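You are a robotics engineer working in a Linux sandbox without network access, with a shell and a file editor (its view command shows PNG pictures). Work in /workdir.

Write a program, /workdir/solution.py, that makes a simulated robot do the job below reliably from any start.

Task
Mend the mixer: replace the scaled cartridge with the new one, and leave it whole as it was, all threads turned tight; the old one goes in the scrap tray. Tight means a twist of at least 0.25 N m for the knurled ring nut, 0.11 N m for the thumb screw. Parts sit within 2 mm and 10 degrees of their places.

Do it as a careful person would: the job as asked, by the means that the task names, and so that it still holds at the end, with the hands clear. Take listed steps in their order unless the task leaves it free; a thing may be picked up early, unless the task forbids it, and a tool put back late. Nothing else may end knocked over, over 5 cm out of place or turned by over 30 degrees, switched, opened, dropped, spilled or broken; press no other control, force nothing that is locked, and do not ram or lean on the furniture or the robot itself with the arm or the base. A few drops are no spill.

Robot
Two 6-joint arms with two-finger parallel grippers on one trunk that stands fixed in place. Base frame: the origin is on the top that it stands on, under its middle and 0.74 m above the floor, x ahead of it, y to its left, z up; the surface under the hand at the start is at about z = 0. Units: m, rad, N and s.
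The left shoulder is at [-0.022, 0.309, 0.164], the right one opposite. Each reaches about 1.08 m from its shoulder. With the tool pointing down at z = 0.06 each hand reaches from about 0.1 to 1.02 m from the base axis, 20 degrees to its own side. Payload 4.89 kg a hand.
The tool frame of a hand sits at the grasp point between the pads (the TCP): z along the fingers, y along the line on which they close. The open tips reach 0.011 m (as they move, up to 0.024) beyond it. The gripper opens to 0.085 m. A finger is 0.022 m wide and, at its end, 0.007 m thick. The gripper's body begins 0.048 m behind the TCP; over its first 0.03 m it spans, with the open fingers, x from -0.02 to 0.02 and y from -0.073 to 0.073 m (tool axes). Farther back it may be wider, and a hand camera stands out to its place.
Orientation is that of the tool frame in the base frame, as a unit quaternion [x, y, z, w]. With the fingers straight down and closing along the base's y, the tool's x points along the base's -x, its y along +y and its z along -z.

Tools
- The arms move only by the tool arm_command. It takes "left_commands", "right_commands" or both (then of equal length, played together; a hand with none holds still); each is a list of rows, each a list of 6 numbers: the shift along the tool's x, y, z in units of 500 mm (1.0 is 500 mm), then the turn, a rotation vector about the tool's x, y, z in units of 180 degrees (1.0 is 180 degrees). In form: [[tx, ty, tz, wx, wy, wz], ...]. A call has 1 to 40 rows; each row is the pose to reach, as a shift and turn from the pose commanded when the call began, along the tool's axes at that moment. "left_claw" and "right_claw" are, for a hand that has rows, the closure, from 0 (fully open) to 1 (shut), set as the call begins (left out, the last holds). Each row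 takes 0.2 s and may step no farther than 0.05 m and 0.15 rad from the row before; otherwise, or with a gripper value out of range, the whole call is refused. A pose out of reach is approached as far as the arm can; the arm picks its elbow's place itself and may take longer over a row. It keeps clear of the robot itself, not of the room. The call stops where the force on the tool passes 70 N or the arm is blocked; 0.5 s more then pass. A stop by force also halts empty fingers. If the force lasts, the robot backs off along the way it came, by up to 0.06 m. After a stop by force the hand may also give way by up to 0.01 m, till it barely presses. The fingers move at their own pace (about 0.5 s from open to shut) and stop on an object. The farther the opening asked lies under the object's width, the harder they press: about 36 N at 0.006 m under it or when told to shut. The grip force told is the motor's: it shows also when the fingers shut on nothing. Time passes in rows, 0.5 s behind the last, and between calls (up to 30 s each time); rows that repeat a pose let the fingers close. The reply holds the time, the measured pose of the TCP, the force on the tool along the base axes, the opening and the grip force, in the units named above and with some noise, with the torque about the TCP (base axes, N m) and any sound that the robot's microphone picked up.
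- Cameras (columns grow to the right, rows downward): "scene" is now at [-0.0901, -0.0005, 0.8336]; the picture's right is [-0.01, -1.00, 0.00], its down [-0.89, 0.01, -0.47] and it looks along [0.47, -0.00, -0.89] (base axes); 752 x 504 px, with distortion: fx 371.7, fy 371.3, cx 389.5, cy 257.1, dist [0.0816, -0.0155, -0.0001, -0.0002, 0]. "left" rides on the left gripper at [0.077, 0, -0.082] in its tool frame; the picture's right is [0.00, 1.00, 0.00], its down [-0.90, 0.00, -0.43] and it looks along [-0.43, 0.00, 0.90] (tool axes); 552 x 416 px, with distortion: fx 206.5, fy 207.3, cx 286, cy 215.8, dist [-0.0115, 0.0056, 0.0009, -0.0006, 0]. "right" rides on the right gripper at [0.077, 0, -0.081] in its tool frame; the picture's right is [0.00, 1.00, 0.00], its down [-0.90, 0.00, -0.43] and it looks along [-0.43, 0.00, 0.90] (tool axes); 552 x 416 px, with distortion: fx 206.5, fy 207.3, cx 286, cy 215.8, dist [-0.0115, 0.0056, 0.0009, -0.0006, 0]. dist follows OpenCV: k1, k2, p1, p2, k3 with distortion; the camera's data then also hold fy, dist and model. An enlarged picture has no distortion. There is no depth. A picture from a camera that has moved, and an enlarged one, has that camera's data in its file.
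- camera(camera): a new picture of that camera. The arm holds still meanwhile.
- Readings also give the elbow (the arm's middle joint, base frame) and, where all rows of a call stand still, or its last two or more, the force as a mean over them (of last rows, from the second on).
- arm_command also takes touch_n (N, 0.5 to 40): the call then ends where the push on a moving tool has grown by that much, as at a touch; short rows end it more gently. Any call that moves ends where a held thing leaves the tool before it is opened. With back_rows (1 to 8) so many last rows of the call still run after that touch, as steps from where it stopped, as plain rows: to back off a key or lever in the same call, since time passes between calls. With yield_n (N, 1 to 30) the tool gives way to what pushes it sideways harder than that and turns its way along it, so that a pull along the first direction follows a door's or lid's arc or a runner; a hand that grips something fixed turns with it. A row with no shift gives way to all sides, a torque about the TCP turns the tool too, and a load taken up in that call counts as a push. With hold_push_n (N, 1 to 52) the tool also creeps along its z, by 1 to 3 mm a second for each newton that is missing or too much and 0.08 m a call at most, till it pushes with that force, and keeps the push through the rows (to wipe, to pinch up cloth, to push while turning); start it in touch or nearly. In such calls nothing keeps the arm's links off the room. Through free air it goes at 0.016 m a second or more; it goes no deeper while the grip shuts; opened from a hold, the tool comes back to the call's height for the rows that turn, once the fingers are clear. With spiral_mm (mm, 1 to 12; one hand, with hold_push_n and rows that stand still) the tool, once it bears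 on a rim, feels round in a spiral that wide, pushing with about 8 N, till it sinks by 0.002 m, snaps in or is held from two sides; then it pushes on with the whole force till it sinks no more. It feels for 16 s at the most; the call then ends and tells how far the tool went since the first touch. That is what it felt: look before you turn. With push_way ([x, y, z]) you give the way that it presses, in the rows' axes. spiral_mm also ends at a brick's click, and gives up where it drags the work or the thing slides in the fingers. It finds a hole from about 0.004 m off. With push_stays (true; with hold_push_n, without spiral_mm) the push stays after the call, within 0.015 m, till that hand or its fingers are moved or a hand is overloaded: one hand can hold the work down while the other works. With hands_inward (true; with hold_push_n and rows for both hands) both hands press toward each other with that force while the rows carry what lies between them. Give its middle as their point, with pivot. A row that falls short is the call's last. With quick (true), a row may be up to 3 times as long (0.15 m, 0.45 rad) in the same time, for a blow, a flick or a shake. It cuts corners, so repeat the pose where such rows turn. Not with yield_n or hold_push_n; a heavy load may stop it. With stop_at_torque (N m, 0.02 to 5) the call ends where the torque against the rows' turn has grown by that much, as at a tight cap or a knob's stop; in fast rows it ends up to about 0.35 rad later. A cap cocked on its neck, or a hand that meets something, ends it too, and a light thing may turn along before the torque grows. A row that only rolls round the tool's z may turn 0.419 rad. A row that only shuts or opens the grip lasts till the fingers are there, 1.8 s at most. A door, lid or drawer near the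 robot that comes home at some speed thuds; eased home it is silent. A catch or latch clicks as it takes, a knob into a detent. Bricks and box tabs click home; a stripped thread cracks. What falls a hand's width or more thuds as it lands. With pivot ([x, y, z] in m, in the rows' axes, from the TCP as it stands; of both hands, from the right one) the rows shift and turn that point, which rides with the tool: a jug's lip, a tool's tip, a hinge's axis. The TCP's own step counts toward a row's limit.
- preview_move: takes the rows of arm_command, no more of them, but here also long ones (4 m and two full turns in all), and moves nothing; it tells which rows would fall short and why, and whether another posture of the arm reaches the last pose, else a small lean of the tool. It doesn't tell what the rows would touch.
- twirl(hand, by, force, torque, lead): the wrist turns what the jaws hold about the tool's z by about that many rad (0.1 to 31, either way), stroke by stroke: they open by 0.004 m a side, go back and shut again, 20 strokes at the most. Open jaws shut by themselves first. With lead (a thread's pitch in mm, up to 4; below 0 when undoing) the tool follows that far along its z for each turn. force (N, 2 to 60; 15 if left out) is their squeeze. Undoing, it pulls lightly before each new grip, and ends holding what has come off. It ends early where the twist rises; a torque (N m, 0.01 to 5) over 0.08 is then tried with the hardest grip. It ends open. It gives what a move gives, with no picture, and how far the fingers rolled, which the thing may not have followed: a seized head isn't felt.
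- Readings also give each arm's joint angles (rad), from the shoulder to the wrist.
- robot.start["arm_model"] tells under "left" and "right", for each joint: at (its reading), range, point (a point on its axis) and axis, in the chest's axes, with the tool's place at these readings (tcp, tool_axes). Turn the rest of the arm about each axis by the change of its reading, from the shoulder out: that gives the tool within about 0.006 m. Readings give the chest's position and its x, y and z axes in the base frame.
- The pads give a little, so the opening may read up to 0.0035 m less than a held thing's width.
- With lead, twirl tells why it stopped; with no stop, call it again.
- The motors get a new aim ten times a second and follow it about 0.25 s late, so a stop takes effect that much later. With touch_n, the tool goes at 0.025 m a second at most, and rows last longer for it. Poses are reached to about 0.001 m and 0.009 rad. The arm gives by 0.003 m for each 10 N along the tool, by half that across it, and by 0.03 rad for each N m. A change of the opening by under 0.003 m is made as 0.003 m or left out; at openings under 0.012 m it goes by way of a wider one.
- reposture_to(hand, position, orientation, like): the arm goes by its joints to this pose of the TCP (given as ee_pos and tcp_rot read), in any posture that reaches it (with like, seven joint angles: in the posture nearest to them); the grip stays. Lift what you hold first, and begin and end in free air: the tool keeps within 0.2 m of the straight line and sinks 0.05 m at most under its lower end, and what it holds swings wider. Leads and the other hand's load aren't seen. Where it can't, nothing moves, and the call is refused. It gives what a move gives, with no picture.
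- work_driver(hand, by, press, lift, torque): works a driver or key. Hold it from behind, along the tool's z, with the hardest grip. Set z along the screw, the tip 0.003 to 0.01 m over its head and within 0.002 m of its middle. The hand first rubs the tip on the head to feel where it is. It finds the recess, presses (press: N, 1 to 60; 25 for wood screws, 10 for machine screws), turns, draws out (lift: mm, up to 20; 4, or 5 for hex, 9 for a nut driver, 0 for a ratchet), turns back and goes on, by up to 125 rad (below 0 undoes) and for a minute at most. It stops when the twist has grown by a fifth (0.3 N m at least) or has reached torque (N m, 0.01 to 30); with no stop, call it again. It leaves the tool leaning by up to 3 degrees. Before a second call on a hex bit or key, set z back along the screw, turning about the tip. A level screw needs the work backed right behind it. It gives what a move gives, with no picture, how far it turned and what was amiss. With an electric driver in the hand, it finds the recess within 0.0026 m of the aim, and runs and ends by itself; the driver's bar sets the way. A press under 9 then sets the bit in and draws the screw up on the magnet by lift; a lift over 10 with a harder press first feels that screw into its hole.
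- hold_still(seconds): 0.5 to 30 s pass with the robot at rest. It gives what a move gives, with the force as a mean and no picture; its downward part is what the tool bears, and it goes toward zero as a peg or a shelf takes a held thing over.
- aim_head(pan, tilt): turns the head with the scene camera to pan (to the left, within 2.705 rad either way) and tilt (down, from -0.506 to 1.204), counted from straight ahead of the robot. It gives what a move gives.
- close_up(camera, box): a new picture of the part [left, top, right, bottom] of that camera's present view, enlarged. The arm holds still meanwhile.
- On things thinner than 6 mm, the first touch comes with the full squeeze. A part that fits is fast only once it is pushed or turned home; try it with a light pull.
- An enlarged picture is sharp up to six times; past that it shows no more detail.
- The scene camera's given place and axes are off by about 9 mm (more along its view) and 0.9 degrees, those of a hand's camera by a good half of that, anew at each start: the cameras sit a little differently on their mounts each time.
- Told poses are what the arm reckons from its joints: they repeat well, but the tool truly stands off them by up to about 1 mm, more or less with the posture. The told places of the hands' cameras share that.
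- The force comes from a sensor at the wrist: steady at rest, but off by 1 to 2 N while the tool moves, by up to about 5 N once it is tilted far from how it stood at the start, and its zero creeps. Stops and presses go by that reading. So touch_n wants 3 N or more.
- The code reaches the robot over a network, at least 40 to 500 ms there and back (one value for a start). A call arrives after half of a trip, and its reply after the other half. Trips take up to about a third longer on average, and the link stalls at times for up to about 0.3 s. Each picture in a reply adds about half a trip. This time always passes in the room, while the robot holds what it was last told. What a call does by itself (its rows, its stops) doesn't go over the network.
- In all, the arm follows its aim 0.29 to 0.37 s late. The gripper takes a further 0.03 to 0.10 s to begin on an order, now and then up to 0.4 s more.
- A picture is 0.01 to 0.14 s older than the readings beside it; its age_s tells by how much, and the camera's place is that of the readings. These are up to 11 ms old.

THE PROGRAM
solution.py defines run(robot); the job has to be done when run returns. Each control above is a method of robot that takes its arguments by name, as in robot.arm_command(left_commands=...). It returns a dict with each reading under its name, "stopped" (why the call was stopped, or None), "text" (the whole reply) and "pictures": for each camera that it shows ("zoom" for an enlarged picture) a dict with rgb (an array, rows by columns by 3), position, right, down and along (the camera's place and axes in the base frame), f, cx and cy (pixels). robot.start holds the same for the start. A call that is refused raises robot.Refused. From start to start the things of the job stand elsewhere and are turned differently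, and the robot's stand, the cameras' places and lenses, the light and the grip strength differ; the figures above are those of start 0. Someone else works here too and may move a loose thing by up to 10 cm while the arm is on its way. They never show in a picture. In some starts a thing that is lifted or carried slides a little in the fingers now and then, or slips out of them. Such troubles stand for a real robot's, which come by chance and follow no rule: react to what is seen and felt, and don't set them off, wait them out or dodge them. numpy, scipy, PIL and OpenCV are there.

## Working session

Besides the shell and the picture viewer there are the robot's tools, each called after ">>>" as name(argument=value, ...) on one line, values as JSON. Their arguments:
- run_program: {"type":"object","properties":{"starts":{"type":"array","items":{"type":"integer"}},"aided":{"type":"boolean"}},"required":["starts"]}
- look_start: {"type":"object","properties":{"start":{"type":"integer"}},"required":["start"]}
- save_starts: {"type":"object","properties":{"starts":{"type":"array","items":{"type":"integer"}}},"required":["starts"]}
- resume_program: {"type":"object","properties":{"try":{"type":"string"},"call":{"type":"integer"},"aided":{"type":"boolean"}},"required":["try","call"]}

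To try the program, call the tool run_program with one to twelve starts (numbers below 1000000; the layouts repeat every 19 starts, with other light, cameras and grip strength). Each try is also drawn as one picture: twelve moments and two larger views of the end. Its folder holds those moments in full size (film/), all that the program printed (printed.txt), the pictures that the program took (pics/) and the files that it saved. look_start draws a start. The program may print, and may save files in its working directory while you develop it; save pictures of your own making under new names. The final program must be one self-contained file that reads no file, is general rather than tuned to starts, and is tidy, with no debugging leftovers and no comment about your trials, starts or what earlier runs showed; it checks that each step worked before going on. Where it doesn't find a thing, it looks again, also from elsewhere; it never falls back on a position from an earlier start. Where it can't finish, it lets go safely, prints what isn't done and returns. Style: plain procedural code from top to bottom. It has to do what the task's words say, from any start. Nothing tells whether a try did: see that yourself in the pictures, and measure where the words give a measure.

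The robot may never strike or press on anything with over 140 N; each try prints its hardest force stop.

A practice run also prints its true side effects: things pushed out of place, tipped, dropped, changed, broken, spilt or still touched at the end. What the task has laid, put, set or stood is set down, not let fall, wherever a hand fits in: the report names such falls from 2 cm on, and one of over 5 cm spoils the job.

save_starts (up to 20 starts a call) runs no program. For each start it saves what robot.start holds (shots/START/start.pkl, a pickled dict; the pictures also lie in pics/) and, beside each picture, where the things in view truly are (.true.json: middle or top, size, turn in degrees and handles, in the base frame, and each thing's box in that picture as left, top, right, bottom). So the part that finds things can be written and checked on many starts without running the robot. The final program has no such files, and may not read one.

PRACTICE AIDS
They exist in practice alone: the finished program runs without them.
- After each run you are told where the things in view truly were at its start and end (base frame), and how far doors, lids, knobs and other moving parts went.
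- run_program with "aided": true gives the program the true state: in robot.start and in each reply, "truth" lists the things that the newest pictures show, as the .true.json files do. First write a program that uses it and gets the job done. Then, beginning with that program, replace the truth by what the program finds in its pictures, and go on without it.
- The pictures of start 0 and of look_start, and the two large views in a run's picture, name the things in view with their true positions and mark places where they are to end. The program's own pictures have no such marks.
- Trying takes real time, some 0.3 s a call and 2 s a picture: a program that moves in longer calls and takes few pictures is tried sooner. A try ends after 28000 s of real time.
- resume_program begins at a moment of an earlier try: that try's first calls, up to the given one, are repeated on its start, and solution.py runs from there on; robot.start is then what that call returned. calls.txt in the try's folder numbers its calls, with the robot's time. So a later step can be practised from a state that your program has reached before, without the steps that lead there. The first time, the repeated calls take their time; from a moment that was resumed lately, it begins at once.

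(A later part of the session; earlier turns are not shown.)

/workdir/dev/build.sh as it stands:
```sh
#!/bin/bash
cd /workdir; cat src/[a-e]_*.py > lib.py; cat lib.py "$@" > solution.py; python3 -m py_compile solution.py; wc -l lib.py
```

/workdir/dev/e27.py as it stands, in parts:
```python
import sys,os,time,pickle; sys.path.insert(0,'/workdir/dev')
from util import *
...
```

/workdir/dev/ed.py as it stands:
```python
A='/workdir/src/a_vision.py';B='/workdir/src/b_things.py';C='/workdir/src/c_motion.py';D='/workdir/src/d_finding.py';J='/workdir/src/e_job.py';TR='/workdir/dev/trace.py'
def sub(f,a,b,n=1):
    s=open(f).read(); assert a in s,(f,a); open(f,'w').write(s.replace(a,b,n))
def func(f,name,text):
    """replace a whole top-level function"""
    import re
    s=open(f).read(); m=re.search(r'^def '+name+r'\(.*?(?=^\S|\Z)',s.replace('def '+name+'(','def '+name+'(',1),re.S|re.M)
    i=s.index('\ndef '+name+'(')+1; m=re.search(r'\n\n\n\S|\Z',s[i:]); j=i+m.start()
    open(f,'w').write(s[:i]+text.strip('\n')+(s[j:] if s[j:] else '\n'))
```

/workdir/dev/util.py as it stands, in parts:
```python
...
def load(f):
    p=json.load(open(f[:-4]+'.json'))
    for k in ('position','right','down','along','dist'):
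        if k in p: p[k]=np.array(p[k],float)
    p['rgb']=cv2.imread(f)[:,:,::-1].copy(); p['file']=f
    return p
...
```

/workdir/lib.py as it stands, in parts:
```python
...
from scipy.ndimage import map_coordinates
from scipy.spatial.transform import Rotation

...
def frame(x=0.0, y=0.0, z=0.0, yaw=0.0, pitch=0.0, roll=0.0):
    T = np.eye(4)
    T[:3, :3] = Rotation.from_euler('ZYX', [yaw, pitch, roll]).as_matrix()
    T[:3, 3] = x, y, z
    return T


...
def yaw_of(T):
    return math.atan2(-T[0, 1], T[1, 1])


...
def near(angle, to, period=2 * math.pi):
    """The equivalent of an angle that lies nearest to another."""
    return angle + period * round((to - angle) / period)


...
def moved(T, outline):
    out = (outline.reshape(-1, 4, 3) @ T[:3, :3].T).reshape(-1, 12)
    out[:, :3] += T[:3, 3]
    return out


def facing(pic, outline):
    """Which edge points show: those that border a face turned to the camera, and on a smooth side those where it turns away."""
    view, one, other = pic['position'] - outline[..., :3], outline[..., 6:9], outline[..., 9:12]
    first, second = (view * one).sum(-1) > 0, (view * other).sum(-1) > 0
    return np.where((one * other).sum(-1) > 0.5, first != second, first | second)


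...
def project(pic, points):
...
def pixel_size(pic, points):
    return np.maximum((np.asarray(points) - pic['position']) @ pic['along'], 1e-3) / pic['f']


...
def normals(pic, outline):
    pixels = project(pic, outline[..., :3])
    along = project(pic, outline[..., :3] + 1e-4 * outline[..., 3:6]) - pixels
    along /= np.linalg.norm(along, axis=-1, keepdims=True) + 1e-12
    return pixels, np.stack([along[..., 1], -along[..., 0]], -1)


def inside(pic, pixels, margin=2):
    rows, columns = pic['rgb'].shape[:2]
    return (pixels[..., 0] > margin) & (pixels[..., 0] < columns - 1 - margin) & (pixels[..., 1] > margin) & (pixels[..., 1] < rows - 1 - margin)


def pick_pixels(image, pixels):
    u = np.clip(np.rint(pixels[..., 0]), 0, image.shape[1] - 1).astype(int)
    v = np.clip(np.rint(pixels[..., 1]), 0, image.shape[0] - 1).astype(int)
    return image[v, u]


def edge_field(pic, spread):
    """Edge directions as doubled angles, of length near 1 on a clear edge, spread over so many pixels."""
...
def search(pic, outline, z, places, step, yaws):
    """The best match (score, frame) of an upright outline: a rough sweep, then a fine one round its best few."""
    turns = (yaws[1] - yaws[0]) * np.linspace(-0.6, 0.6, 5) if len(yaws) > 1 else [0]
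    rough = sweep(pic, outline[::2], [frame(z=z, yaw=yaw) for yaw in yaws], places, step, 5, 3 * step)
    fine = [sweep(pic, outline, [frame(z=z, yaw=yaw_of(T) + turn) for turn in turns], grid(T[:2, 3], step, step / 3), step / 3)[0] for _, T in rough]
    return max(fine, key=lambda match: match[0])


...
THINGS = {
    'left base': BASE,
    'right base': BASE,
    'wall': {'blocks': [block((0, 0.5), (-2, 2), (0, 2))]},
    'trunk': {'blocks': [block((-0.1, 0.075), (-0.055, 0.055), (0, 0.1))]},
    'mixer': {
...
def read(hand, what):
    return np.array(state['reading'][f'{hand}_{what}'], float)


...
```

View /workdir/m1.png

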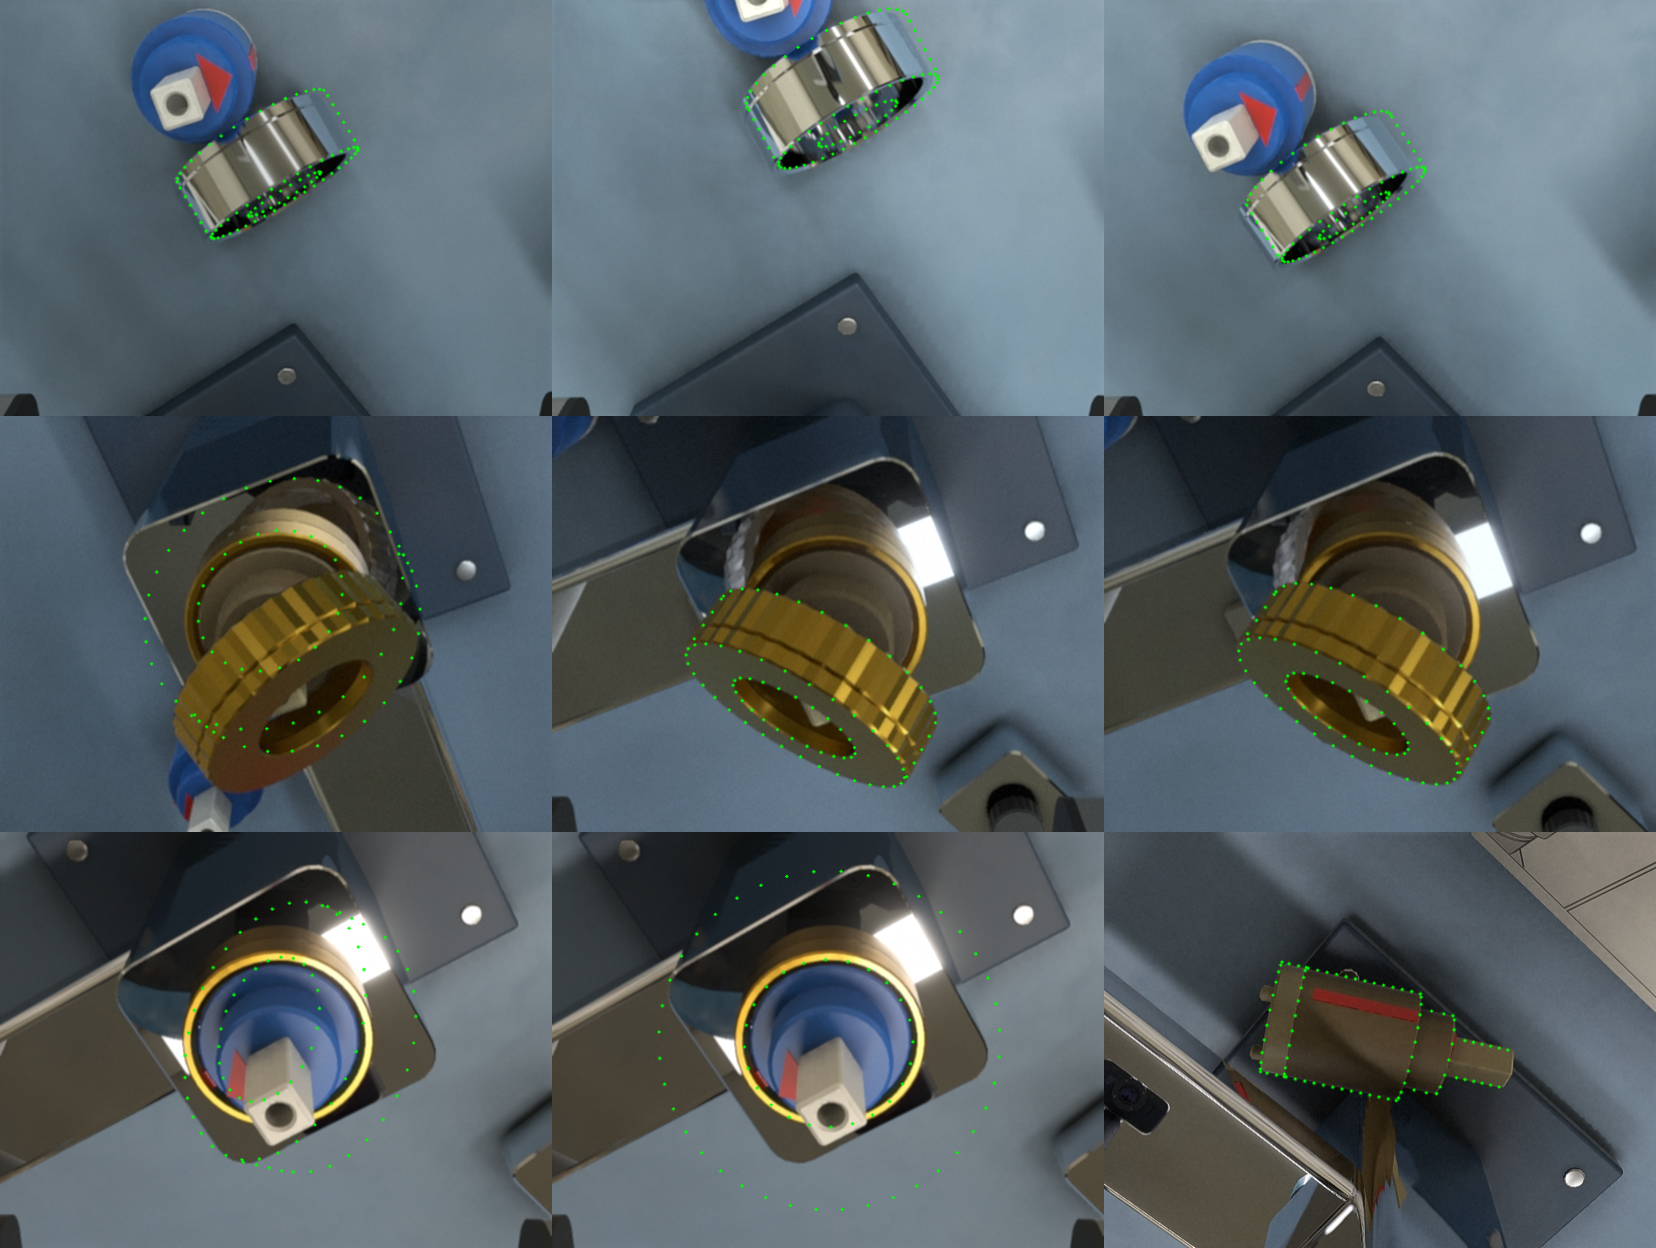

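```bash
cd /workdir && python3 - <<'EOF'
import glob,re,numpy as np
for d in sorted(glob.glob('runs/034*')):
    t=open(d+'/trace.txt').read()
    f=lambda s:np.array(s.split(),float)
    m=f(re.search(r'-> align_camera <\[(.*?)\]',t).group(1))
    P=[f(x) for x in re.findall(r'-> free_place <\[(.*?)\]',t)]
    print(d[-3:],m[:2],[(p[:2].astype(int).tolist(),int(np.linalg.norm(p[:2]-m[:2]))) for p in P])
EOF
```

```text
111 [ 244.5 -130.8] [([80, -180], 171), ([440, 140], 333), ([580, 120], 418)]
112 [295.1 -79.9] [([180, 60], 181), ([40, -180], 274), ([480, 260], 386)]
113 [245.2  19.9] [([380, -120], 194), ([220, -200], 221), ([100, -180], 247), ([100, -140], 215), ([100, -160], 231)]
114 [ 245.1 -129.5] [([80, -180], 172), ([420, 140], 321), ([560, 140], 414)]
115 [ 295.  -179.7] [([140, -180], 155), ([160, 100], 310), ([480, 120], 352)]
116 [145.  -30.4] [([180, -200], 173), ([-80, -200], 281), ([320, 220], 305)]
117 [244.5  20.3] [([360, -120], 181), ([200, -200], 224), ([80, -180], 259)]
118 [194.6 -29.2] [([60, -220], 233), ([360, 220], 299), ([500, 220], 394)]
119 [ 195.1 -180. ] [([40, -180], 155), ([340, 260], 463), ([480, 280], 541)]
120 [294.8 -79.2] [([140, -140], 166), ([460, 260], 377), ([160, 80], 208)]
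121 [294.6  19.6] [([380, -140], 181), ([140, -140], 222), ([460, 220], 259)]
122 [294.9 -80.2] [([180, 60], 181), ([120, -160], 192), ([480, 160], 303)]
```

```bash
cd /workdir && cp -r src dev/src_035 && python3 - <<'EOF'
import pickle,glob
print([round(pickle.load(open(d+'/data.pkl','rb'))[-1]['where']['wall'][0,3],3) for d in sorted(glob.glob('runs/03[45]*'))])
EOF
cat > /tmp/e.py <<'EOF'
import sys; sys.path.insert(0,'/workdir/dev')
from ed import *
func(A,'sweep','''
def weights(pic, outline):
    """How much each edge point counts: less where the view crowds it together with others."""
    points, shown = outline[:, :3], facing(pic, outline)
    seen = project(pic, points) * pixel_size(pic, points.mean(0))
    in_space, in_view = (1 + np.exp(-cdist(at, at[shown], 'sqeuclidean') / 0.004 ** 2).sum(1) - shown for at in (points, seen))
    return np.minimum(in_space / in_view, 1)


def sweep(pic, outline, poses, places, step, count=1, apart=0.02):
    """The best matches (score, frame) of an outline in any of these poses, shifted to any of these places."""
    places = np.c_[places, np.zeros(len(places))]
    field = edge_field(pic, max(1.0, step / np.median(pixel_size(pic, places + poses[0][:3, 3]))))
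    scores = np.zeros((len(poses), len(places)))
    for i, T in enumerate(poses):
        edges = moved(T, outline)
        for first in range(0, len(places), 500):
            rows = np.repeat(edges[None], len(places[first:first + 500]), 0)
            rows[..., :3] += places[first:first + 500, None]
            counts = facing(pic, rows) * weights(pic, rows.mean(0))
            pixels, across = normals(pic, rows)
            match = (pick_pixels(field, pixels) * (across[..., 0] - 1j * across[..., 1]) ** 2).real
            scores[i, first:first + 500] = (match * counts * inside(pic, pixels)).sum(1) / np.maximum(counts.sum(1), 1)
    best = []
    for _ in range(count):
        i, j = np.unravel_index(np.argmax(scores), scores.shape)
        best.append((scores[i, j], frame(*places[j]) @ poses[i]))
        scores[:, np.linalg.norm(places - places[j], axis=1) < apart] = -1
    return best
''')
sub(A,"from scipy.spatial.transform","from scipy.spatial.distance import cdist\nfrom scipy.spatial.transform")
EOF
python3 /tmp/e.py && dev/build.sh dev/trace.py && cp /tmp/cases0.pkl /tmp/old0.pkl && cp /tmp/cases1.pkl /tmp/old1.pkl && (python3 dev/e27.py 0 & python3 dev/e27.py 1; wait)
cat > dev/e29.py <<'EOF'
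import pickle,numpy as np,sys,math
sys.path.insert(0,'/workdir')
from lib import THINGS,carry,yaw_of,near
def rightlie(name,t):
    k=t['tilt']; w=name.replace(THINGS[name].get('part',name),'').strip()
    return {'':k<12,'upside down':k>168,'on its screw':k>168,'on edge':80<k<100,'lying':(80<k<100) if 'cart' in name else 50<k<70,'on its left':80<k<100,'on its right':80<k<100}[w]
for f in ('old','cases'):
    C=pickle.load(open(f'/tmp/{f}0.pkl','rb'))+pickle.load(open(f'/tmp/{f}1.pkl','rb'))
    pos=[];neg=[];mar=[];yaw=[]
    for run,n,part,thought,t,d,fits in C:
        s=[(x[2],x[0]) for x in fits]
        if d>0.06: neg.append((round(max(s)[0],2),run[-3:],n,max(s)[1]))
        elif d<0.02 and not (part=='lever' and t['centre'][2]>0.05):
            good=[x for x in s if rightlie(x[1],t)]; bad=[x for x in s if not rightlie(x[1],t)]
            if good:
                pos.append((round(max(good)[0],2),run[-3:],n,max(good)[1]))
                if bad: mar.append((round(max(good)[0]-max(bad)[0],2),run[-3:],n,max(good)[1],max(bad)[1]))
                if max(good)[1] in('new cartridge','lever'): yaw.append((round(abs(near(math.degrees(yaw_of(fits[0][1]))-t['yaw'],0,90)),1),run[-3:],n,part))
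    print(f,len(pos),len(neg)); 
    fm=lambda L:'; '.join(' '.join(map(str,x)) for x in L)
    print(' pos',fm(sorted(pos)[:8])); print(' neg',fm(sorted(neg)[::-1][:7])); print(' mar',fm(sorted(mar)[:8])); print(' yaw',fm(sorted(yaw)[::-1][:6]))
EOF
python3 dev/e29.py
```

```text
[np.float64(0.772), np.float64(0.833), np.float64(0.773), np.float64(0.757), np.float64(0.817), np.float64(0.677), np.float64(0.75), np.float64(0.719), np.float64(0.737), np.float64(0.789), np.float64(0.815), np.float64(0.845), np.float64(0.815), np.float64(0.726), np.float64(0.752), np.float64(0.759), np.float64(0.755), np.float64(0.765), np.float64(0.822), np.float64(0.771), np.float64(0.813), np.float64(0.783), np.float64(0.777), np.float64(0.821)]
1411 lib.py
123
122
old 201 21
 pos 0.42 109 96 shroud on edge; 0.51 125 166 new cartridge; 0.55 109 100 shroud on edge; 0.56 133 340 lever upside down; 0.57 110 101 shroud on edge; 0.57 110 277 shroud upside down; 0.57 126 129 new cartridge; 0.57 132 282 lever upside down
 neg 0.54 109 215 lever on its right; 0.51 125 108 shroud on edge; 0.38 128 161 shroud on edge; 0.31 128 155 shroud on edge; 0.25 125 99 shroud on edge; 0.25 109 219 lever on its right; 0.24 128 140 shroud on edge
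 mar 0.03 132 278 lever upside down lever; 0.06 110 277 shroud upside down shroud; 0.08 133 241 shroud upside down shroud; 0.1 132 68 lever upside down lever; 0.1 132 282 lever upside down lever; 0.1 132 333 thumb screw upside down thumb screw lying; 0.12 132 237 lever upside down lever; 0.12 133 336 lever upside down lever
 yaw 2.0 133 154 new cartridge; 1.4 122 205 lever; 1.3 123 186 new cartridge; 1.2 124 154 new cartridge; 1.2 119 125 new cartridge; 1.2 110 255 lever
cases 201 21
 pos 0.45 109 96 shroud on edge; 0.54 132 282 lever upside down; 0.54 133 340 lever upside down; 0.54 134 188 new cartridge lying; 0.55 133 324 lever upside down; 0.57 110 101 shroud on edge; 0.58 110 295 shroud on edge; 0.59 110 277 shroud upside down
 neg 0.36 109 215 lever on its left; 0.34 128 161 shroud on edge; 0.27 125 105 shroud on edge; 0.26 128 140 shroud on edge; 0.26 125 108 shroud on edge; 0.24 109 219 lever on its right; 0.23 128 155 shroud on edge
 mar 0.04 132 278 lever upside down lever; 0.08 110 277 shroud upside down shroud; 0.08 133 241 shroud upside down shroud; 0.09 132 68 lever upside down lever; 0.11 132 333 thumb screw upside down thumb screw on edge; 0.12 132 282 lever upside down lever; 0.12 133 336 lever upside down lever; 0.13 110 156 shroud upside down shroud
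 yaw 2.0 133 154 new cartridge; 1.4 123 186 new cartridge; 1.4 122 205 lever; 1.2 124 154 new cartridge; 1.2 110 255 lever; 1.1 126 326 lever
```

```bash
cd /workdir && wc -l src/*.py && cat src/a_vision.py
```

```text
  255 src/a_vision.py
  186 src/b_things.py
  235 src/c_motion.py
  276 src/d_finding.py
  459 src/e_job.py
 1411 total
import math

import cv2
import numpy as np
from scipy.ndimage import map_coordinates
from scipy.spatial.distance import cdist
from scipy.spatial.transform import Rotation

UP = np.array([0.0, 0.0, 1.0])
FLIP = np.diag([-1.0, 1.0, -1.0, 1.0])

state = {}  # the robot, its last reading, its cameras' mounts and what it holds
where = {}  # the frames of the things that are not in a hand


class Setback(Exception):
    """A step did not work."""


# ---------------------------------------------------------------- frames

def frame(x=0.0, y=0.0, z=0.0, yaw=0.0, pitch=0.0, roll=0.0):
    T = np.eye(4)
    T[:3, :3] = Rotation.from_euler('ZYX', [yaw, pitch, roll]).as_matrix()
    T[:3, 3] = x, y, z
    return T


def carry(T, points):
    return np.asarray(points, float) @ T[:3, :3].T + T[:3, 3]


def yaw_of(T):
    return math.atan2(-T[0, 1], T[1, 1])


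def lean_of(T):
    """How far a tool leans from straight down, counted with its camera's side going up."""
    return math.atan2(T[2, 0], -T[2, 2])


def near(angle, to, period=2 * math.pi):
    """The equivalent of an angle that lies nearest to another."""
    return angle + period * round((to - angle) / period)


# ---------------------------------------------------------------- outlines
# An outline has one row for each edge point: place, tangent, and the normals of the two faces that meet there.

def circle(radius, z, face=1.0, count=48, side=1.0):
    a = (np.arange(count) + 0.5) * 2 * math.pi / count
    out = np.c_[np.cos(a), np.sin(a), 0 * a]
    return np.c_[radius * out + z * UP, np.cross(UP, out), side * out, np.tile(face * UP, (count, 1))]


def barrel(radius, low, high, count):
    """The lines along a cylinder's side, of which only those at its silhouette show."""
    turns, half = np.arange(20) * math.pi / 10, math.pi / 20
    return np.array([(radius * math.cos(a), radius * math.sin(a), z, 0, 0, 1, math.cos(a - half), math.sin(a - half), 0, math.cos(a + half), math.sin(a + half), 0)
                     for a in turns for z in low + (np.arange(count) + 0.5) / count * (high - low)])


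def lines(points, z, gap, face=1.0, closed=True, trim=0.0):
    points = np.c_[points, np.full(len(points), z)]
    rows = []
    for a, b in list(zip(points, np.roll(points, -1, 0)))[:len(points) - (not closed)]:
        length = np.linalg.norm(b - a)
        along = (b - a) / length
        count = max(2, int((length - 2 * trim) / gap + 0.37))
        for s in trim + (np.arange(count) + 0.5) / count * (length - 2 * trim):
            rows.append(np.r_[a + s * along, along, np.cross(along, UP), face * UP])
    return np.array(rows)


def oblong(half_x, half_y, z, gap, face=1.0, trim=0.0):
    return lines([(half_x, -half_y), (half_x, half_y), (-half_x, half_y), (-half_x, -half_y)], z, gap, face, trim=trim)


def moved(T, outline):
    out = (outline.reshape(-1, 4, 3) @ T[:3, :3].T).reshape(-1, 12)
    out[:, :3] += T[:3, 3]
    return out


def facing(pic, outline):
    """Which edge points show: those that border a face turned to the camera, and on a smooth side those where it turns away."""
    view, one, other = pic['position'] - outline[..., :3], outline[..., 6:9], outline[..., 9:12]
    first, second = (view * one).sum(-1) > 0, (view * other).sum(-1) > 0
    return np.where((one * other).sum(-1) > 0.5, first != second, first | second)


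# ---------------------------------------------------------------- pictures

def camera_frame(pic):
    T = np.eye(4)
    T[:3] = np.c_[pic['right'], pic['down'], pic['along'], pic['position']]
    return T


def corrected(pic, fix):
    """The picture with its camera shifted and turned by fix, given along the camera's own axes."""
    T = camera_frame(pic)
    axes = T[:3, :3] @ Rotation.from_rotvec(fix[3:]).as_matrix()
    return dict(pic, position=T[:3, 3] + T[:3, :3] @ fix[:3], right=axes[:, 0], down=axes[:, 1], along=axes[:, 2])


def project(pic, points):
    d = np.asarray(points, float) - pic['position']
    depth = np.maximum(d @ pic['along'], 1e-3)
    x, y = d @ pic['right'] / depth, d @ pic['down'] / depth
    if 'dist' in pic:
        k1, k2, p1, p2, k3 = pic['dist']
        r2 = np.minimum(x * x + y * y, 4.0)
        gain = 1 + r2 * (k1 + r2 * (k2 + r2 * k3))
        x, y = x * gain + 2 * p1 * x * y + p2 * (r2 + 2 * x * x), y * gain + p1 * (r2 + 2 * y * y) + 2 * p2 * x * y
    return np.stack([pic['cx'] + pic['f'] * x, pic['cy'] + pic.get('fy', pic['f']) * y], -1)


def pixel_size(pic, points):
    return np.maximum((np.asarray(points) - pic['position']) @ pic['along'], 1e-3) / pic['f']


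def tones(pic, blur):
    """The picture's logarithm, so that edges count alike in light and in shade."""
    return cv2.GaussianBlur(np.log(pic['rgb'].astype(np.float32) + 25), (0, 0), blur)


def normals(pic, outline):
    pixels = project(pic, outline[..., :3])
    along = project(pic, outline[..., :3] + 1e-4 * outline[..., 3:6]) - pixels
    along /= np.linalg.norm(along, axis=-1, keepdims=True) + 1e-12
    return pixels, np.stack([along[..., 1], -along[..., 0]], -1)


def inside(pic, pixels, margin=2):
    rows, columns = pic['rgb'].shape[:2]
    return (pixels[..., 0] > margin) & (pixels[..., 0] < columns - 1 - margin) & (pixels[..., 1] > margin) & (pixels[..., 1] < rows - 1 - margin)


def pick_pixels(image, pixels):
    u = np.clip(np.rint(pixels[..., 0]), 0, image.shape[1] - 1).astype(int)
    v = np.clip(np.rint(pixels[..., 1]), 0, image.shape[0] - 1).astype(int)
    return image[v, u]


def edge_field(pic, spread):
    """Edge directions as doubled angles, of length near 1 on a clear edge, spread over so many pixels."""
    image = tones(pic, max(0.7, 0.3 * spread))
    slope = cv2.Sobel(image, cv2.CV_32F, 1, 0) / 8 + 1j * cv2.Sobel(image, cv2.CV_32F, 0, 1) / 8
    power, doubled = (abs(slope) ** 2).sum(2), (slope ** 2).sum(2)
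    doubled *= pic.get('marked', True) / (power + (0.045 / max(1.0, 0.4 * spread)) ** 2)
    return cv2.GaussianBlur(doubled.real, (0, 0), 0.5 * spread) + 1j * cv2.GaussianBlur(doubled.imag, (0, 0), 0.5 * spread)


def weights(pic, outline):
    """How much each edge point counts: less where the view crowds it together with others."""
    points, shown = outline[:, :3], facing(pic, outline)
    seen = project(pic, points) * pixel_size(pic, points.mean(0))
    in_space, in_view = (1 + np.exp(-cdist(at, at[shown], 'sqeuclidean') / 0.004 ** 2).sum(1) - shown for at in (points, seen))
    return np.minimum(in_space / in_view, 1)


def sweep(pic, outline, poses, places, step, count=1, apart=0.02):
    """The best matches (score, frame) of an outline in any of these poses, shifted to any of these places."""
    places = np.c_[places, np.zeros(len(places))]
    field = edge_field(pic, max(1.0, step / np.median(pixel_size(pic, places + poses[0][:3, 3]))))
    scores = np.zeros((len(poses), len(places)))
    for i, T in enumerate(poses):
        edges = moved(T, outline)
        for first in range(0, len(places), 500):
            rows = np.repeat(edges[None], len(places[first:first + 500]), 0)
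            rows[..., :3] += places[first:first + 500, None]
            counts = facing(pic, rows) * weights(pic, rows.mean(0))
            pixels, across = normals(pic, rows)
            match = (pick_pixels(field, pixels) * (across[..., 0] - 1j * across[..., 1]) ** 2).real
            scores[i, first:first + 500] = (match * counts * inside(pic, pixels)).sum(1) / np.maximum(counts.sum(1), 1)
    best = []
    for _ in range(count):
        i, j = np.unravel_index(np.argmax(scores), scores.shape)
        best.append((scores[i, j], frame(*places[j]) @ poses[i]))
        scores[:, np.linalg.norm(places - places[j], axis=1) < apart] = -1
    return best


def likeness(pic, outline, T):
    """How well the picture's edges follow an outline in the frame T."""
    return sweep(pic, outline, [T], np.zeros((1, 2)), 0.0005)[0][0]


def grid(middle, half, step):
    side = np.arange(-round(half / step), round(half / step) + 1) * step
    return np.stack(np.meshgrid(side, side), -1).reshape(-1, 2) + np.asarray(middle)[:2]


def search(pic, outline, z, places, step, yaws):
    """The best match (score, frame) of an upright outline: a rough sweep, then a fine one round its best few."""
    turns = (yaws[1] - yaws[0]) * np.linspace(-0.6, 0.6, 5) if len(yaws) > 1 else [0]
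    rough = sweep(pic, outline[::2], [frame(z=z, yaw=yaw) for yaw in yaws], places, step, 5, 3 * step)
    fine = [sweep(pic, outline, [frame(z=z, yaw=yaw_of(T) + turn) for turn in turns], grid(T[:2, 3], step, step / 3), step / 3)[0] for _, T in rough]
    return max(fine, key=lambda match: match[0])


def coloured(pic, colour):
    """Which pixels have a colour, told by comparing them with the table as that camera shows it."""
    r, g, b = ((cv2.GaussianBlur(pic['rgb'].astype(np.float32), (0, 0), 0.8) + 4) / pic['table']).transpose(2, 0, 1)
    return {'red': (r > 2 * g) & (r > 2 * b), 'blue': (b > 1.5 * r) & (b > 1.18 * g) & (b > 0.25), 'brass': (r > 2.9 * b) & (g > 1.8 * b) & (r > 1.2 * g),
            'table': (abs(b / r - 1) < 0.17) & (abs(g / r - 1) < 0.12) & (g > 0.55)}[colour]


def edges_near(pic, image, outline, reach):
    """For each edge point, the likeliest edge within reach across it: its pixel, the way across and its clearness."""
    pixels, across = normals(pic, outline)
    span = np.maximum(reach / pixel_size(pic, outline[:, :3]), 1.5)
    steps = np.linspace(-1.25, 1.25, 41)
    along = np.c_[-across[:, 1], across[:, 0]] * np.clip(0.0005 / pixel_size(pic, outline[:, :3]), 0.7, 3)[:, None]
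    probes = pixels[:, None] + steps[None, :, None] * span[:, None, None] * across[:, None]
    profile = sum(np.stack([map_coordinates(image[..., c], (probes + k * along[:, None])[..., ::-1].transpose(2, 0, 1), order=1, mode='nearest')
                            for c in range(3)], -1) for k in (-1, 0, 1)) / 3
    slope = np.linalg.norm(np.gradient(profile, axis=1), axis=-1) / (span[:, None] * (steps[1] - steps[0]))
    peak = (slope[:, 1:-1] >= slope[:, :-2]) & (slope[:, 1:-1] > slope[:, 2:])
    clear = slope ** 2 / (slope ** 2 + 0.04 ** 2)
    at = np.argmax(peak * (np.sqrt(slope) * clear * np.exp(-0.5 * (steps / 0.7) ** 2))[:, 1:-1], 1) + 1
    k = np.arange(len(at))
    a, b, c = slope[k, at - 1], slope[k, at], slope[k, at + 1]
    offset = (steps[at] + (steps[1] - steps[0]) * np.clip(0.5 * (a - c) / np.minimum(a - 2 * b + c, -1e-9), -0.5, 0.5)) * span
    return pixels + offset[:, None] * across, across, clear[k, at] * peak[k, at - 1] * inside(pic, pixels)


def fit(views, guess, leeway, reaches=(0.003, 0.002, 0.001, 0.0007)):
    """Fits the numbers q so that the outlines of views(q), a list of (picture, outline), lie on edges.

    Returns q and the share of the outlines that was found.
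    """
    guess, leeway = np.asarray(guess, float), np.asarray(leeway, float)
    images = [tones(pic, 1.0) for pic, _ in views(guess)]
    free, unit = np.zeros(len(guess)), np.eye(len(guess))

    def gaps(free):
        return np.concatenate([((project(pic, edges[shown, :3]) - pixels) * across).sum(1) * pixel_size(pic, edges[shown, :3])
                               for (pic, edges), (shown, pixels, across, _) in zip(views(guess + free * leeway), found)])

    for reach in reaches:
        found = []
        for (pic, edges), image in zip(views(guess + free * leeway), images):
            shown = facing(pic, edges) & inside(pic, project(pic, edges[:, :3]))
            found.append((shown, *edges_near(pic, image, edges[shown], reach)))
        clear, gap, step = np.concatenate([entry[3] for entry in found]), gaps(free), 0 * free
        slopes = np.stack([(gaps(free + 0.01 * way) - gap) / 0.01 for way in unit], 1)
        for _ in range(8):
            weighted = slopes.T * clear / (1 + ((gap + slopes @ step) / (0.4 * reach)) ** 2) / 0.0008 ** 2
            step = np.linalg.solve(weighted @ slopes + unit, -weighted @ gap - free)
        free = free + step
    last = views(guess + free * leeway)
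    tolerance = max(0.0005, 0.7 * np.median(pixel_size(last[0][0], last[0][1][:, :3])))
    return guess + free * leeway, (clear * (abs(gaps(free)) < tolerance)).sum() / sum(facing(*view).sum() for view in last)
```

```bash
cd /workdir && cat src/b_things.py
```

```text
# ---------------------------------------------------------------- the things of the job
# A thing's frame lies at its foot, on its axis, with x along the spout, the blade or the arrow.
# edges: its outline; blocks: boxes that hold it; seat: the height of its foot on the mixer;
# grasp: the height of the TCP over its foot; width and opening: the jaws on it and round it.

def block(x, y, z):
    return np.array([x, y, z], float).T


def column(half, low, high):
    return block((-half, half), (-half, half), (low, high))


def tongue(start, end, half, z, gap, face=1.0):
    return lines([(start, -half), (end, -half), (end, half), (start, half)], z, gap, face, closed=False, trim=0.003)


RIVETS = [moved(frame(x, y), circle(0.0035, 0.0125, count=8)) for x in (-0.056, 0.056) for y in (-0.046, 0.046)]
CARTRIDGE = {
    'edges': np.vstack([oblong(0.00495, 0.00495, 0.0836, 0.0012, trim=0.0008), circle(0.0025, 0.084, count=8), circle(0.0127, 0.0617, count=32),
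                        circle(0.0126, 0.05, -1, 32), circle(0.0171, 0.05, count=32), circle(0.0172, 0.014, -1, 32), circle(0.0172, 0.0065, -1, 32)]),
    'blocks': [column(0.0175, 0, 0.084)], 'turns': 1,
    'seat': 0.111, 'entry': 0.049, 'push': 15, 'grasp': 0.0775, 'width': 0.026, 'opening': 0.05}
BASE = {'blocks': [block((-x, x), (-y, y), (0, 0.25)) for x, y in ((0.078, 0.045), (0.064, 0.064), (0.045, 0.078))]}
THINGS = {
    'left base': BASE,
    'right base': BASE,
    'wall': {'blocks': [block((0, 0.5), (-2, 2), (0, 2))]},
    'trunk': {'blocks': [block((-0.1, 0.075), (-0.055, 0.055), (0, 0.1))]},
    'mixer': {
        'edges': np.vstack([oblong(0.07, 0.06, 0.01, 0.008, trim=0.004), *RIVETS, oblong(0.029, 0.029, 0.15, 0.008, trim=0.007),
                            tongue(0.034, 0.14, 0.022, 0.125, 0.01)]),
        'blocks': [block((-0.07, 0.07), (-0.06, 0.06), (0, 0.01)), column(0.03, 0, 0.15), column(0.021, 0.15, 0.16),
                   block((0, 0.142), (-0.023, 0.023), (0.085, 0.13))]},
    'leaflet': {
        'edges': moved(frame(-0.022, 0, 0.133, pitch=-1.055), oblong(0.1525, 0.21, 0, 0.02)),
        'blocks': [block((0.0125 * k - 0.097, 0.097), (-0.21, 0.21), (0, 0.0222 * (k + 1))) for k in range(12)]},
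    'scrap tray': {
        'edges': oblong(0.075, 0.055, 0.032, 0.008, trim=0.006), 'turns': 36, 'colour': 'red',
        'blocks': [block((x, x + 0.004), (-0.055, 0.055), (0, 0.032)) for x in (-0.075, 0.071)]
        + [block((-0.075, 0.075), (y, y + 0.004), (0, 0.032)) for y in (-0.055, 0.051)]},
    'thumb screw': {
        'edges': circle(0.0103, 0.024, count=32),
        'blocks': [column(0.0105, 0.013, 0.024)], 'turns': 1,
        'seat': 0.187, 'entry': 0.013, 'push': 4, 'grasp': 0.0395, 'width': 0.0208, 'opening': 0.034,
        'pitch': 0.0008, 'thread': 0.0032, 'drag': 0.08, 'twists': (0.2, 0.16, 0.13)},
    'lever': {
        'edges': np.vstack([oblong(0.0252, 0.021, 0.025, 0.004, trim=0.006), tongue(0.026, 0.1055, 0.017, 0.0205, 0.005)]),
        'blocks': [block((-0.026, 0.026), (-0.022, 0.022), (0, 0.025)), column(0.0105, 0.025, 0.04), block((0, 0.106), (-0.017, 0.017), (0.019, 0.025))],
        'turns': 36, 'seat': 0.175, 'entry': 0.021, 'push': 10, 'grasp': 0.026, 'width': 0.044, 'opening': 0.064},
    'shroud': {
        'edges': np.vstack([circle(0.0281, 0.021), circle(0.0139, 0.021, count=32), circle(0.0285, 0, -1)]),
        'blocks': [column(0.029, 0, 0.021)], 'turns': 1,
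        'seat': 0.15, 'entry': 0.015, 'push': 10, 'grasp': 0.0245, 'width': 0.058, 'opening': 0.076},
    'ring nut': {
        'edges': np.vstack([circle(0.0244, 0.013), circle(0.0136, 0.013, count=32), circle(0.0245, 0, -1)]),
        'blocks': [column(0.0255, 0, 0.013)], 'turns': 1, 'colour': 'brass',
        'seat': 0.152, 'entry': 0.013, 'push': 6, 'grasp': 0.0235, 'width': 0.0505, 'opening': 0.066,
        'pitch': 0.0015, 'thread': 0.0045, 'drag': 0.12, 'twists': (0.38, 0.33, 0.28)},
    'old cartridge': CARTRIDGE,
    'new cartridge': dict(CARTRIDGE, colour='blue')}


# A part that has fallen may lie in other ways. Each such lie is a thing of its own, with its frame under the point
# where it is pinched and y along the jaws. rest: the part's frame in that one; next: the lie that it is tipped into.

SOLIDS = {
    'cartridge': np.vstack([circle(0.0172, 0.0065, -1, 24), circle(0.0172, 0.014, 0, 24), circle(0.0171, 0.05, count=24), circle(0.0127, 0.0617, count=16),
                            barrel(0.0172, 0.007, 0.049, 14), barrel(0.0127, 0.053, 0.061, 2), barrel(0.006, 0.066, 0.083, 6)]),
    'ring nut': np.vstack([circle(0.0249, 0.013, count=32), circle(0.014, 0.013, 1, 24, 0), circle(0.025, 0, -1, 32), circle(0.0223, 0, -1, 48, 0),
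                           circle(0.0141, 0.009, -1, 24, 0), barrel(0.0252, 0, 0.013, 4)]),
    'shroud': np.vstack([circle(0.0281, 0.021, count=40), circle(0.0139, 0.021, 1, 24, 0), circle(0.0285, 0, -1, 40),
                         circle(0.0265, 0, -1, 48, 0), circle(0.0139, 0.017, -1, 24, 0), barrel(0.0285, 0, 0.02, 6)]),
    'thumb screw': np.vstack([circle(0.0104, 0.024, count=24), circle(0.0104, 0.013, -1, 24), barrel(0.0105, 0.0135, 0.0235, 6), barrel(0.0019, 0, 0.008, 6)]),
    'lever': np.vstack([oblong(0.0252, 0.021, 0.025, 0.004, trim=0.006), oblong(0.0256, 0.0215, 0, 0.004, -1, trim=0.006),
                        tongue(0.026, 0.1047, 0.0164, 0.0243, 0.005), tongue(0.03, 0.1047, 0.0164, 0.0194, 0.005, -1), oblong(0.006, 0.006, 0, 0.001, -1, 0.0015)])}
LIES = [  # part, lie, pitch, roll, pinched point, its height, width there, next lie
    ('old cartridge', 'lying', -90, 0, (0, 0, 0.035), 0.0172, 0.0345, None),
    ('new cartridge', 'lying', -90, 0, (0, 0, 0.035), 0.0172, 0.0345, ''),
    ('ring nut', 'on edge', -90, 0, (0, 0, 0.011), 0.025, 0.0505, ''),
    ('ring nut', 'upside down', 180, 0, (0, 0, 0.001), 0.012, 0.0505, 'on edge'),
    ('shroud', 'on edge', -90, 0, (0, 0, 0.013), 0.0287, 0.058, ''),
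    ('shroud', 'upside down', 180, 0, (0, 0, 0.008), 0.013, 0.058, 'on edge'),
    ('thumb screw', 'lying', -59, 0, (0, 0, 0.024), 0.0145, 0.0208, ''),
    ('thumb screw', 'on edge', -90, 0, (0, 0, 0.024), 0.0104, 0.0208, ''),
    ('thumb screw', 'upside down', 180, 0, (0, 0, 0.013), 0.011, 0.0208, 'on edge'),
    ('lever', 'on end', -90, 0, (0.07, 0, 0.022), 0.0955, 0.0335, ''),
    ('lever', 'upside down', 180, 0, (0.008, 0, 0.0125), 0.0125, 0.044, 'on end'),
    ('lever', 'on its screw', 174, 0, (0.008, 0, 0.0125), 0.0235, 0.044, 'on end'),
    ('lever', 'on its left', 180, 90, (0.05, 0, 0.022), 0.0215, 0.006, 'on end'),
    ('lever', 'on its right', 180, -90, (0.05, 0, 0.022), 0.0215, 0.006, 'on end')]
PADS = 0.013  # from the TCP to the point of the pads about which the tool leans


def corners(box):
    """Every combination of the x, y and z that a block lists."""
    return np.stack(np.meshgrid(*box.T), -1).reshape(-1, 3)


def add_lie(part, words, pitch, roll, pinch, height, width, following):
    rest = frame(z=height, pitch=math.radians(pitch), roll=math.radians(roll)) @ frame(*np.negative(pinch))
    edges = moved(rest, SOLIDS['cartridge' if 'cartridge' in part else part])
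    boxes = [carry(rest, corners(box)) for box in THINGS[part]['blocks']]
    thing = THINGS[f'{part} {words}'] = {
        'part': part, 'rest': rest, 'edges': edges[np.maximum(edges[:, 8], edges[:, 11]) > -0.75], 'blocks': [np.array([box.min(0), box.max(0)]) for box in boxes],
        'turns': 1 if words == 'upside down' and part != 'lever' else 36, 'grasp': height + PADS, 'width': width, 'opening': width + 0.02}
    if 'colour' in THINGS[part]:
        thing['colour'] = THINGS[part]['colour']
    if following is not None:
        thing['next'] = f'{part} {following}'.strip()


for entry in LIES:
    add_lie(*entry)


def lies(part):
    """The ways in which a part can come to rest when it falls."""
    return [name for name, thing in THINGS.items() if thing.get('part', name) == part and name not in ('thumb screw', 'lever on end')]


def lie_of(part):
    return next((name for name in where if THINGS[name].get('part', name) == part), None)


def middle_of(name):
    return carry(where[name], THINGS[name]['edges'][:, :3].mean(0))


def unhidden(pic, outline, T, blocks, grown=-0.0015):
    """The edge points that none of these blocks, given in the frame T, hides from the camera."""
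    points, eye = carry(np.linalg.inv(T), outline[:, :3]), carry(np.linalg.inv(T), pic['position'])
    free = np.ones(len(points), bool)
    for low, high in blocks:
        a, b = (low - grown - points) / (eye - points + 1e-9), (high + grown - points) / (eye - points + 1e-9)
        enter, leave = np.minimum(a, b).max(1), np.maximum(a, b).min(1)
        free &= (enter > leave) | (enter < 0) | (enter > 1)
    return free


def unexplained(pic, without, grown):
    """Which pixels show none of the things whose places are known, save the mixer's plate."""
    rows, columns = pic['rgb'].shape[:2]
    pixels = np.stack(np.meshgrid(np.arange(1.0, columns, 3), np.arange(1.0, rows, 3)), -1)
    lens = np.array([[pic['f'], 0, pic['cx']], [0, pic.get('fy', pic['f']), pic['cy']], [0, 0, 1]])
    rays = np.insert(cv2.undistortPoints(pixels.reshape(-1, 1, 2), lens, np.array(pic.get('dist', np.zeros(5))))[:, 0], 2, 1, 1) @ camera_frame(pic)[:3, :3].T
    ends = pic['position'] + rays * (pic['position'][2] + 0.05) / np.maximum(-rays[:, 2:], 0.05)
    free = np.all([unhidden(pic, ends, where[name], THINGS[name]['blocks'][name == 'mixer':], grown) for name in where.keys() - set(without)], 0)
    return cv2.resize(free.reshape(pixels.shape[:2]).astype(np.uint8), (columns, rows)) > 0


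def room(balls, without=(), floor=0.0):
    """The least gap between any of these balls (x, y, z, radius) and the things that stand higher than floor."""
    gaps = [1.0]
    for name in where.keys() - set(without):
        centres = carry(np.linalg.inv(where[name]), balls[:, :3])
        for low, high in THINGS[name]['blocks']:
            if where[name][2, 3] + high[2] > floor:
                gaps.append((np.linalg.norm(np.maximum(np.maximum(low - centres, centres - high), 0), axis=1) - balls[:, 3]).min())
    return min(gaps)


def ground(place):
    """The height that a part rests at: on the table, in the tray, or partly or wholly on the mixer's plate."""
    beside_plate = np.linalg.norm(np.maximum(abs(carry(np.linalg.inv(where['mixer']), (*place[:2], 0))[:2]) - (0.07, 0.06), 0))
    return 0.004 if in_tray(place) else 0.01 * max(1 - beside_plate / 0.03, 0)


def in_tray(place):
    return 'scrap tray' in where and all(abs(carry(np.linalg.inv(where['scrap tray']), (*place[:2], 0))[:2]) < (0.066, 0.046))


def hull(name, T):
    """Points, as balls of no size, that cover a part in the frame T."""
    points = np.vstack([corners(np.linspace(low, high, 4)) for low, high in THINGS[name]['blocks']])
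    return np.c_[carry(T, points), np.zeros(len(points))]


def seat(name):
    return where['mixer'] @ frame(z=THINGS[name]['seat'])


def on_mixer(name):
    return name in where and where[name][2, 3] > 0.1
```

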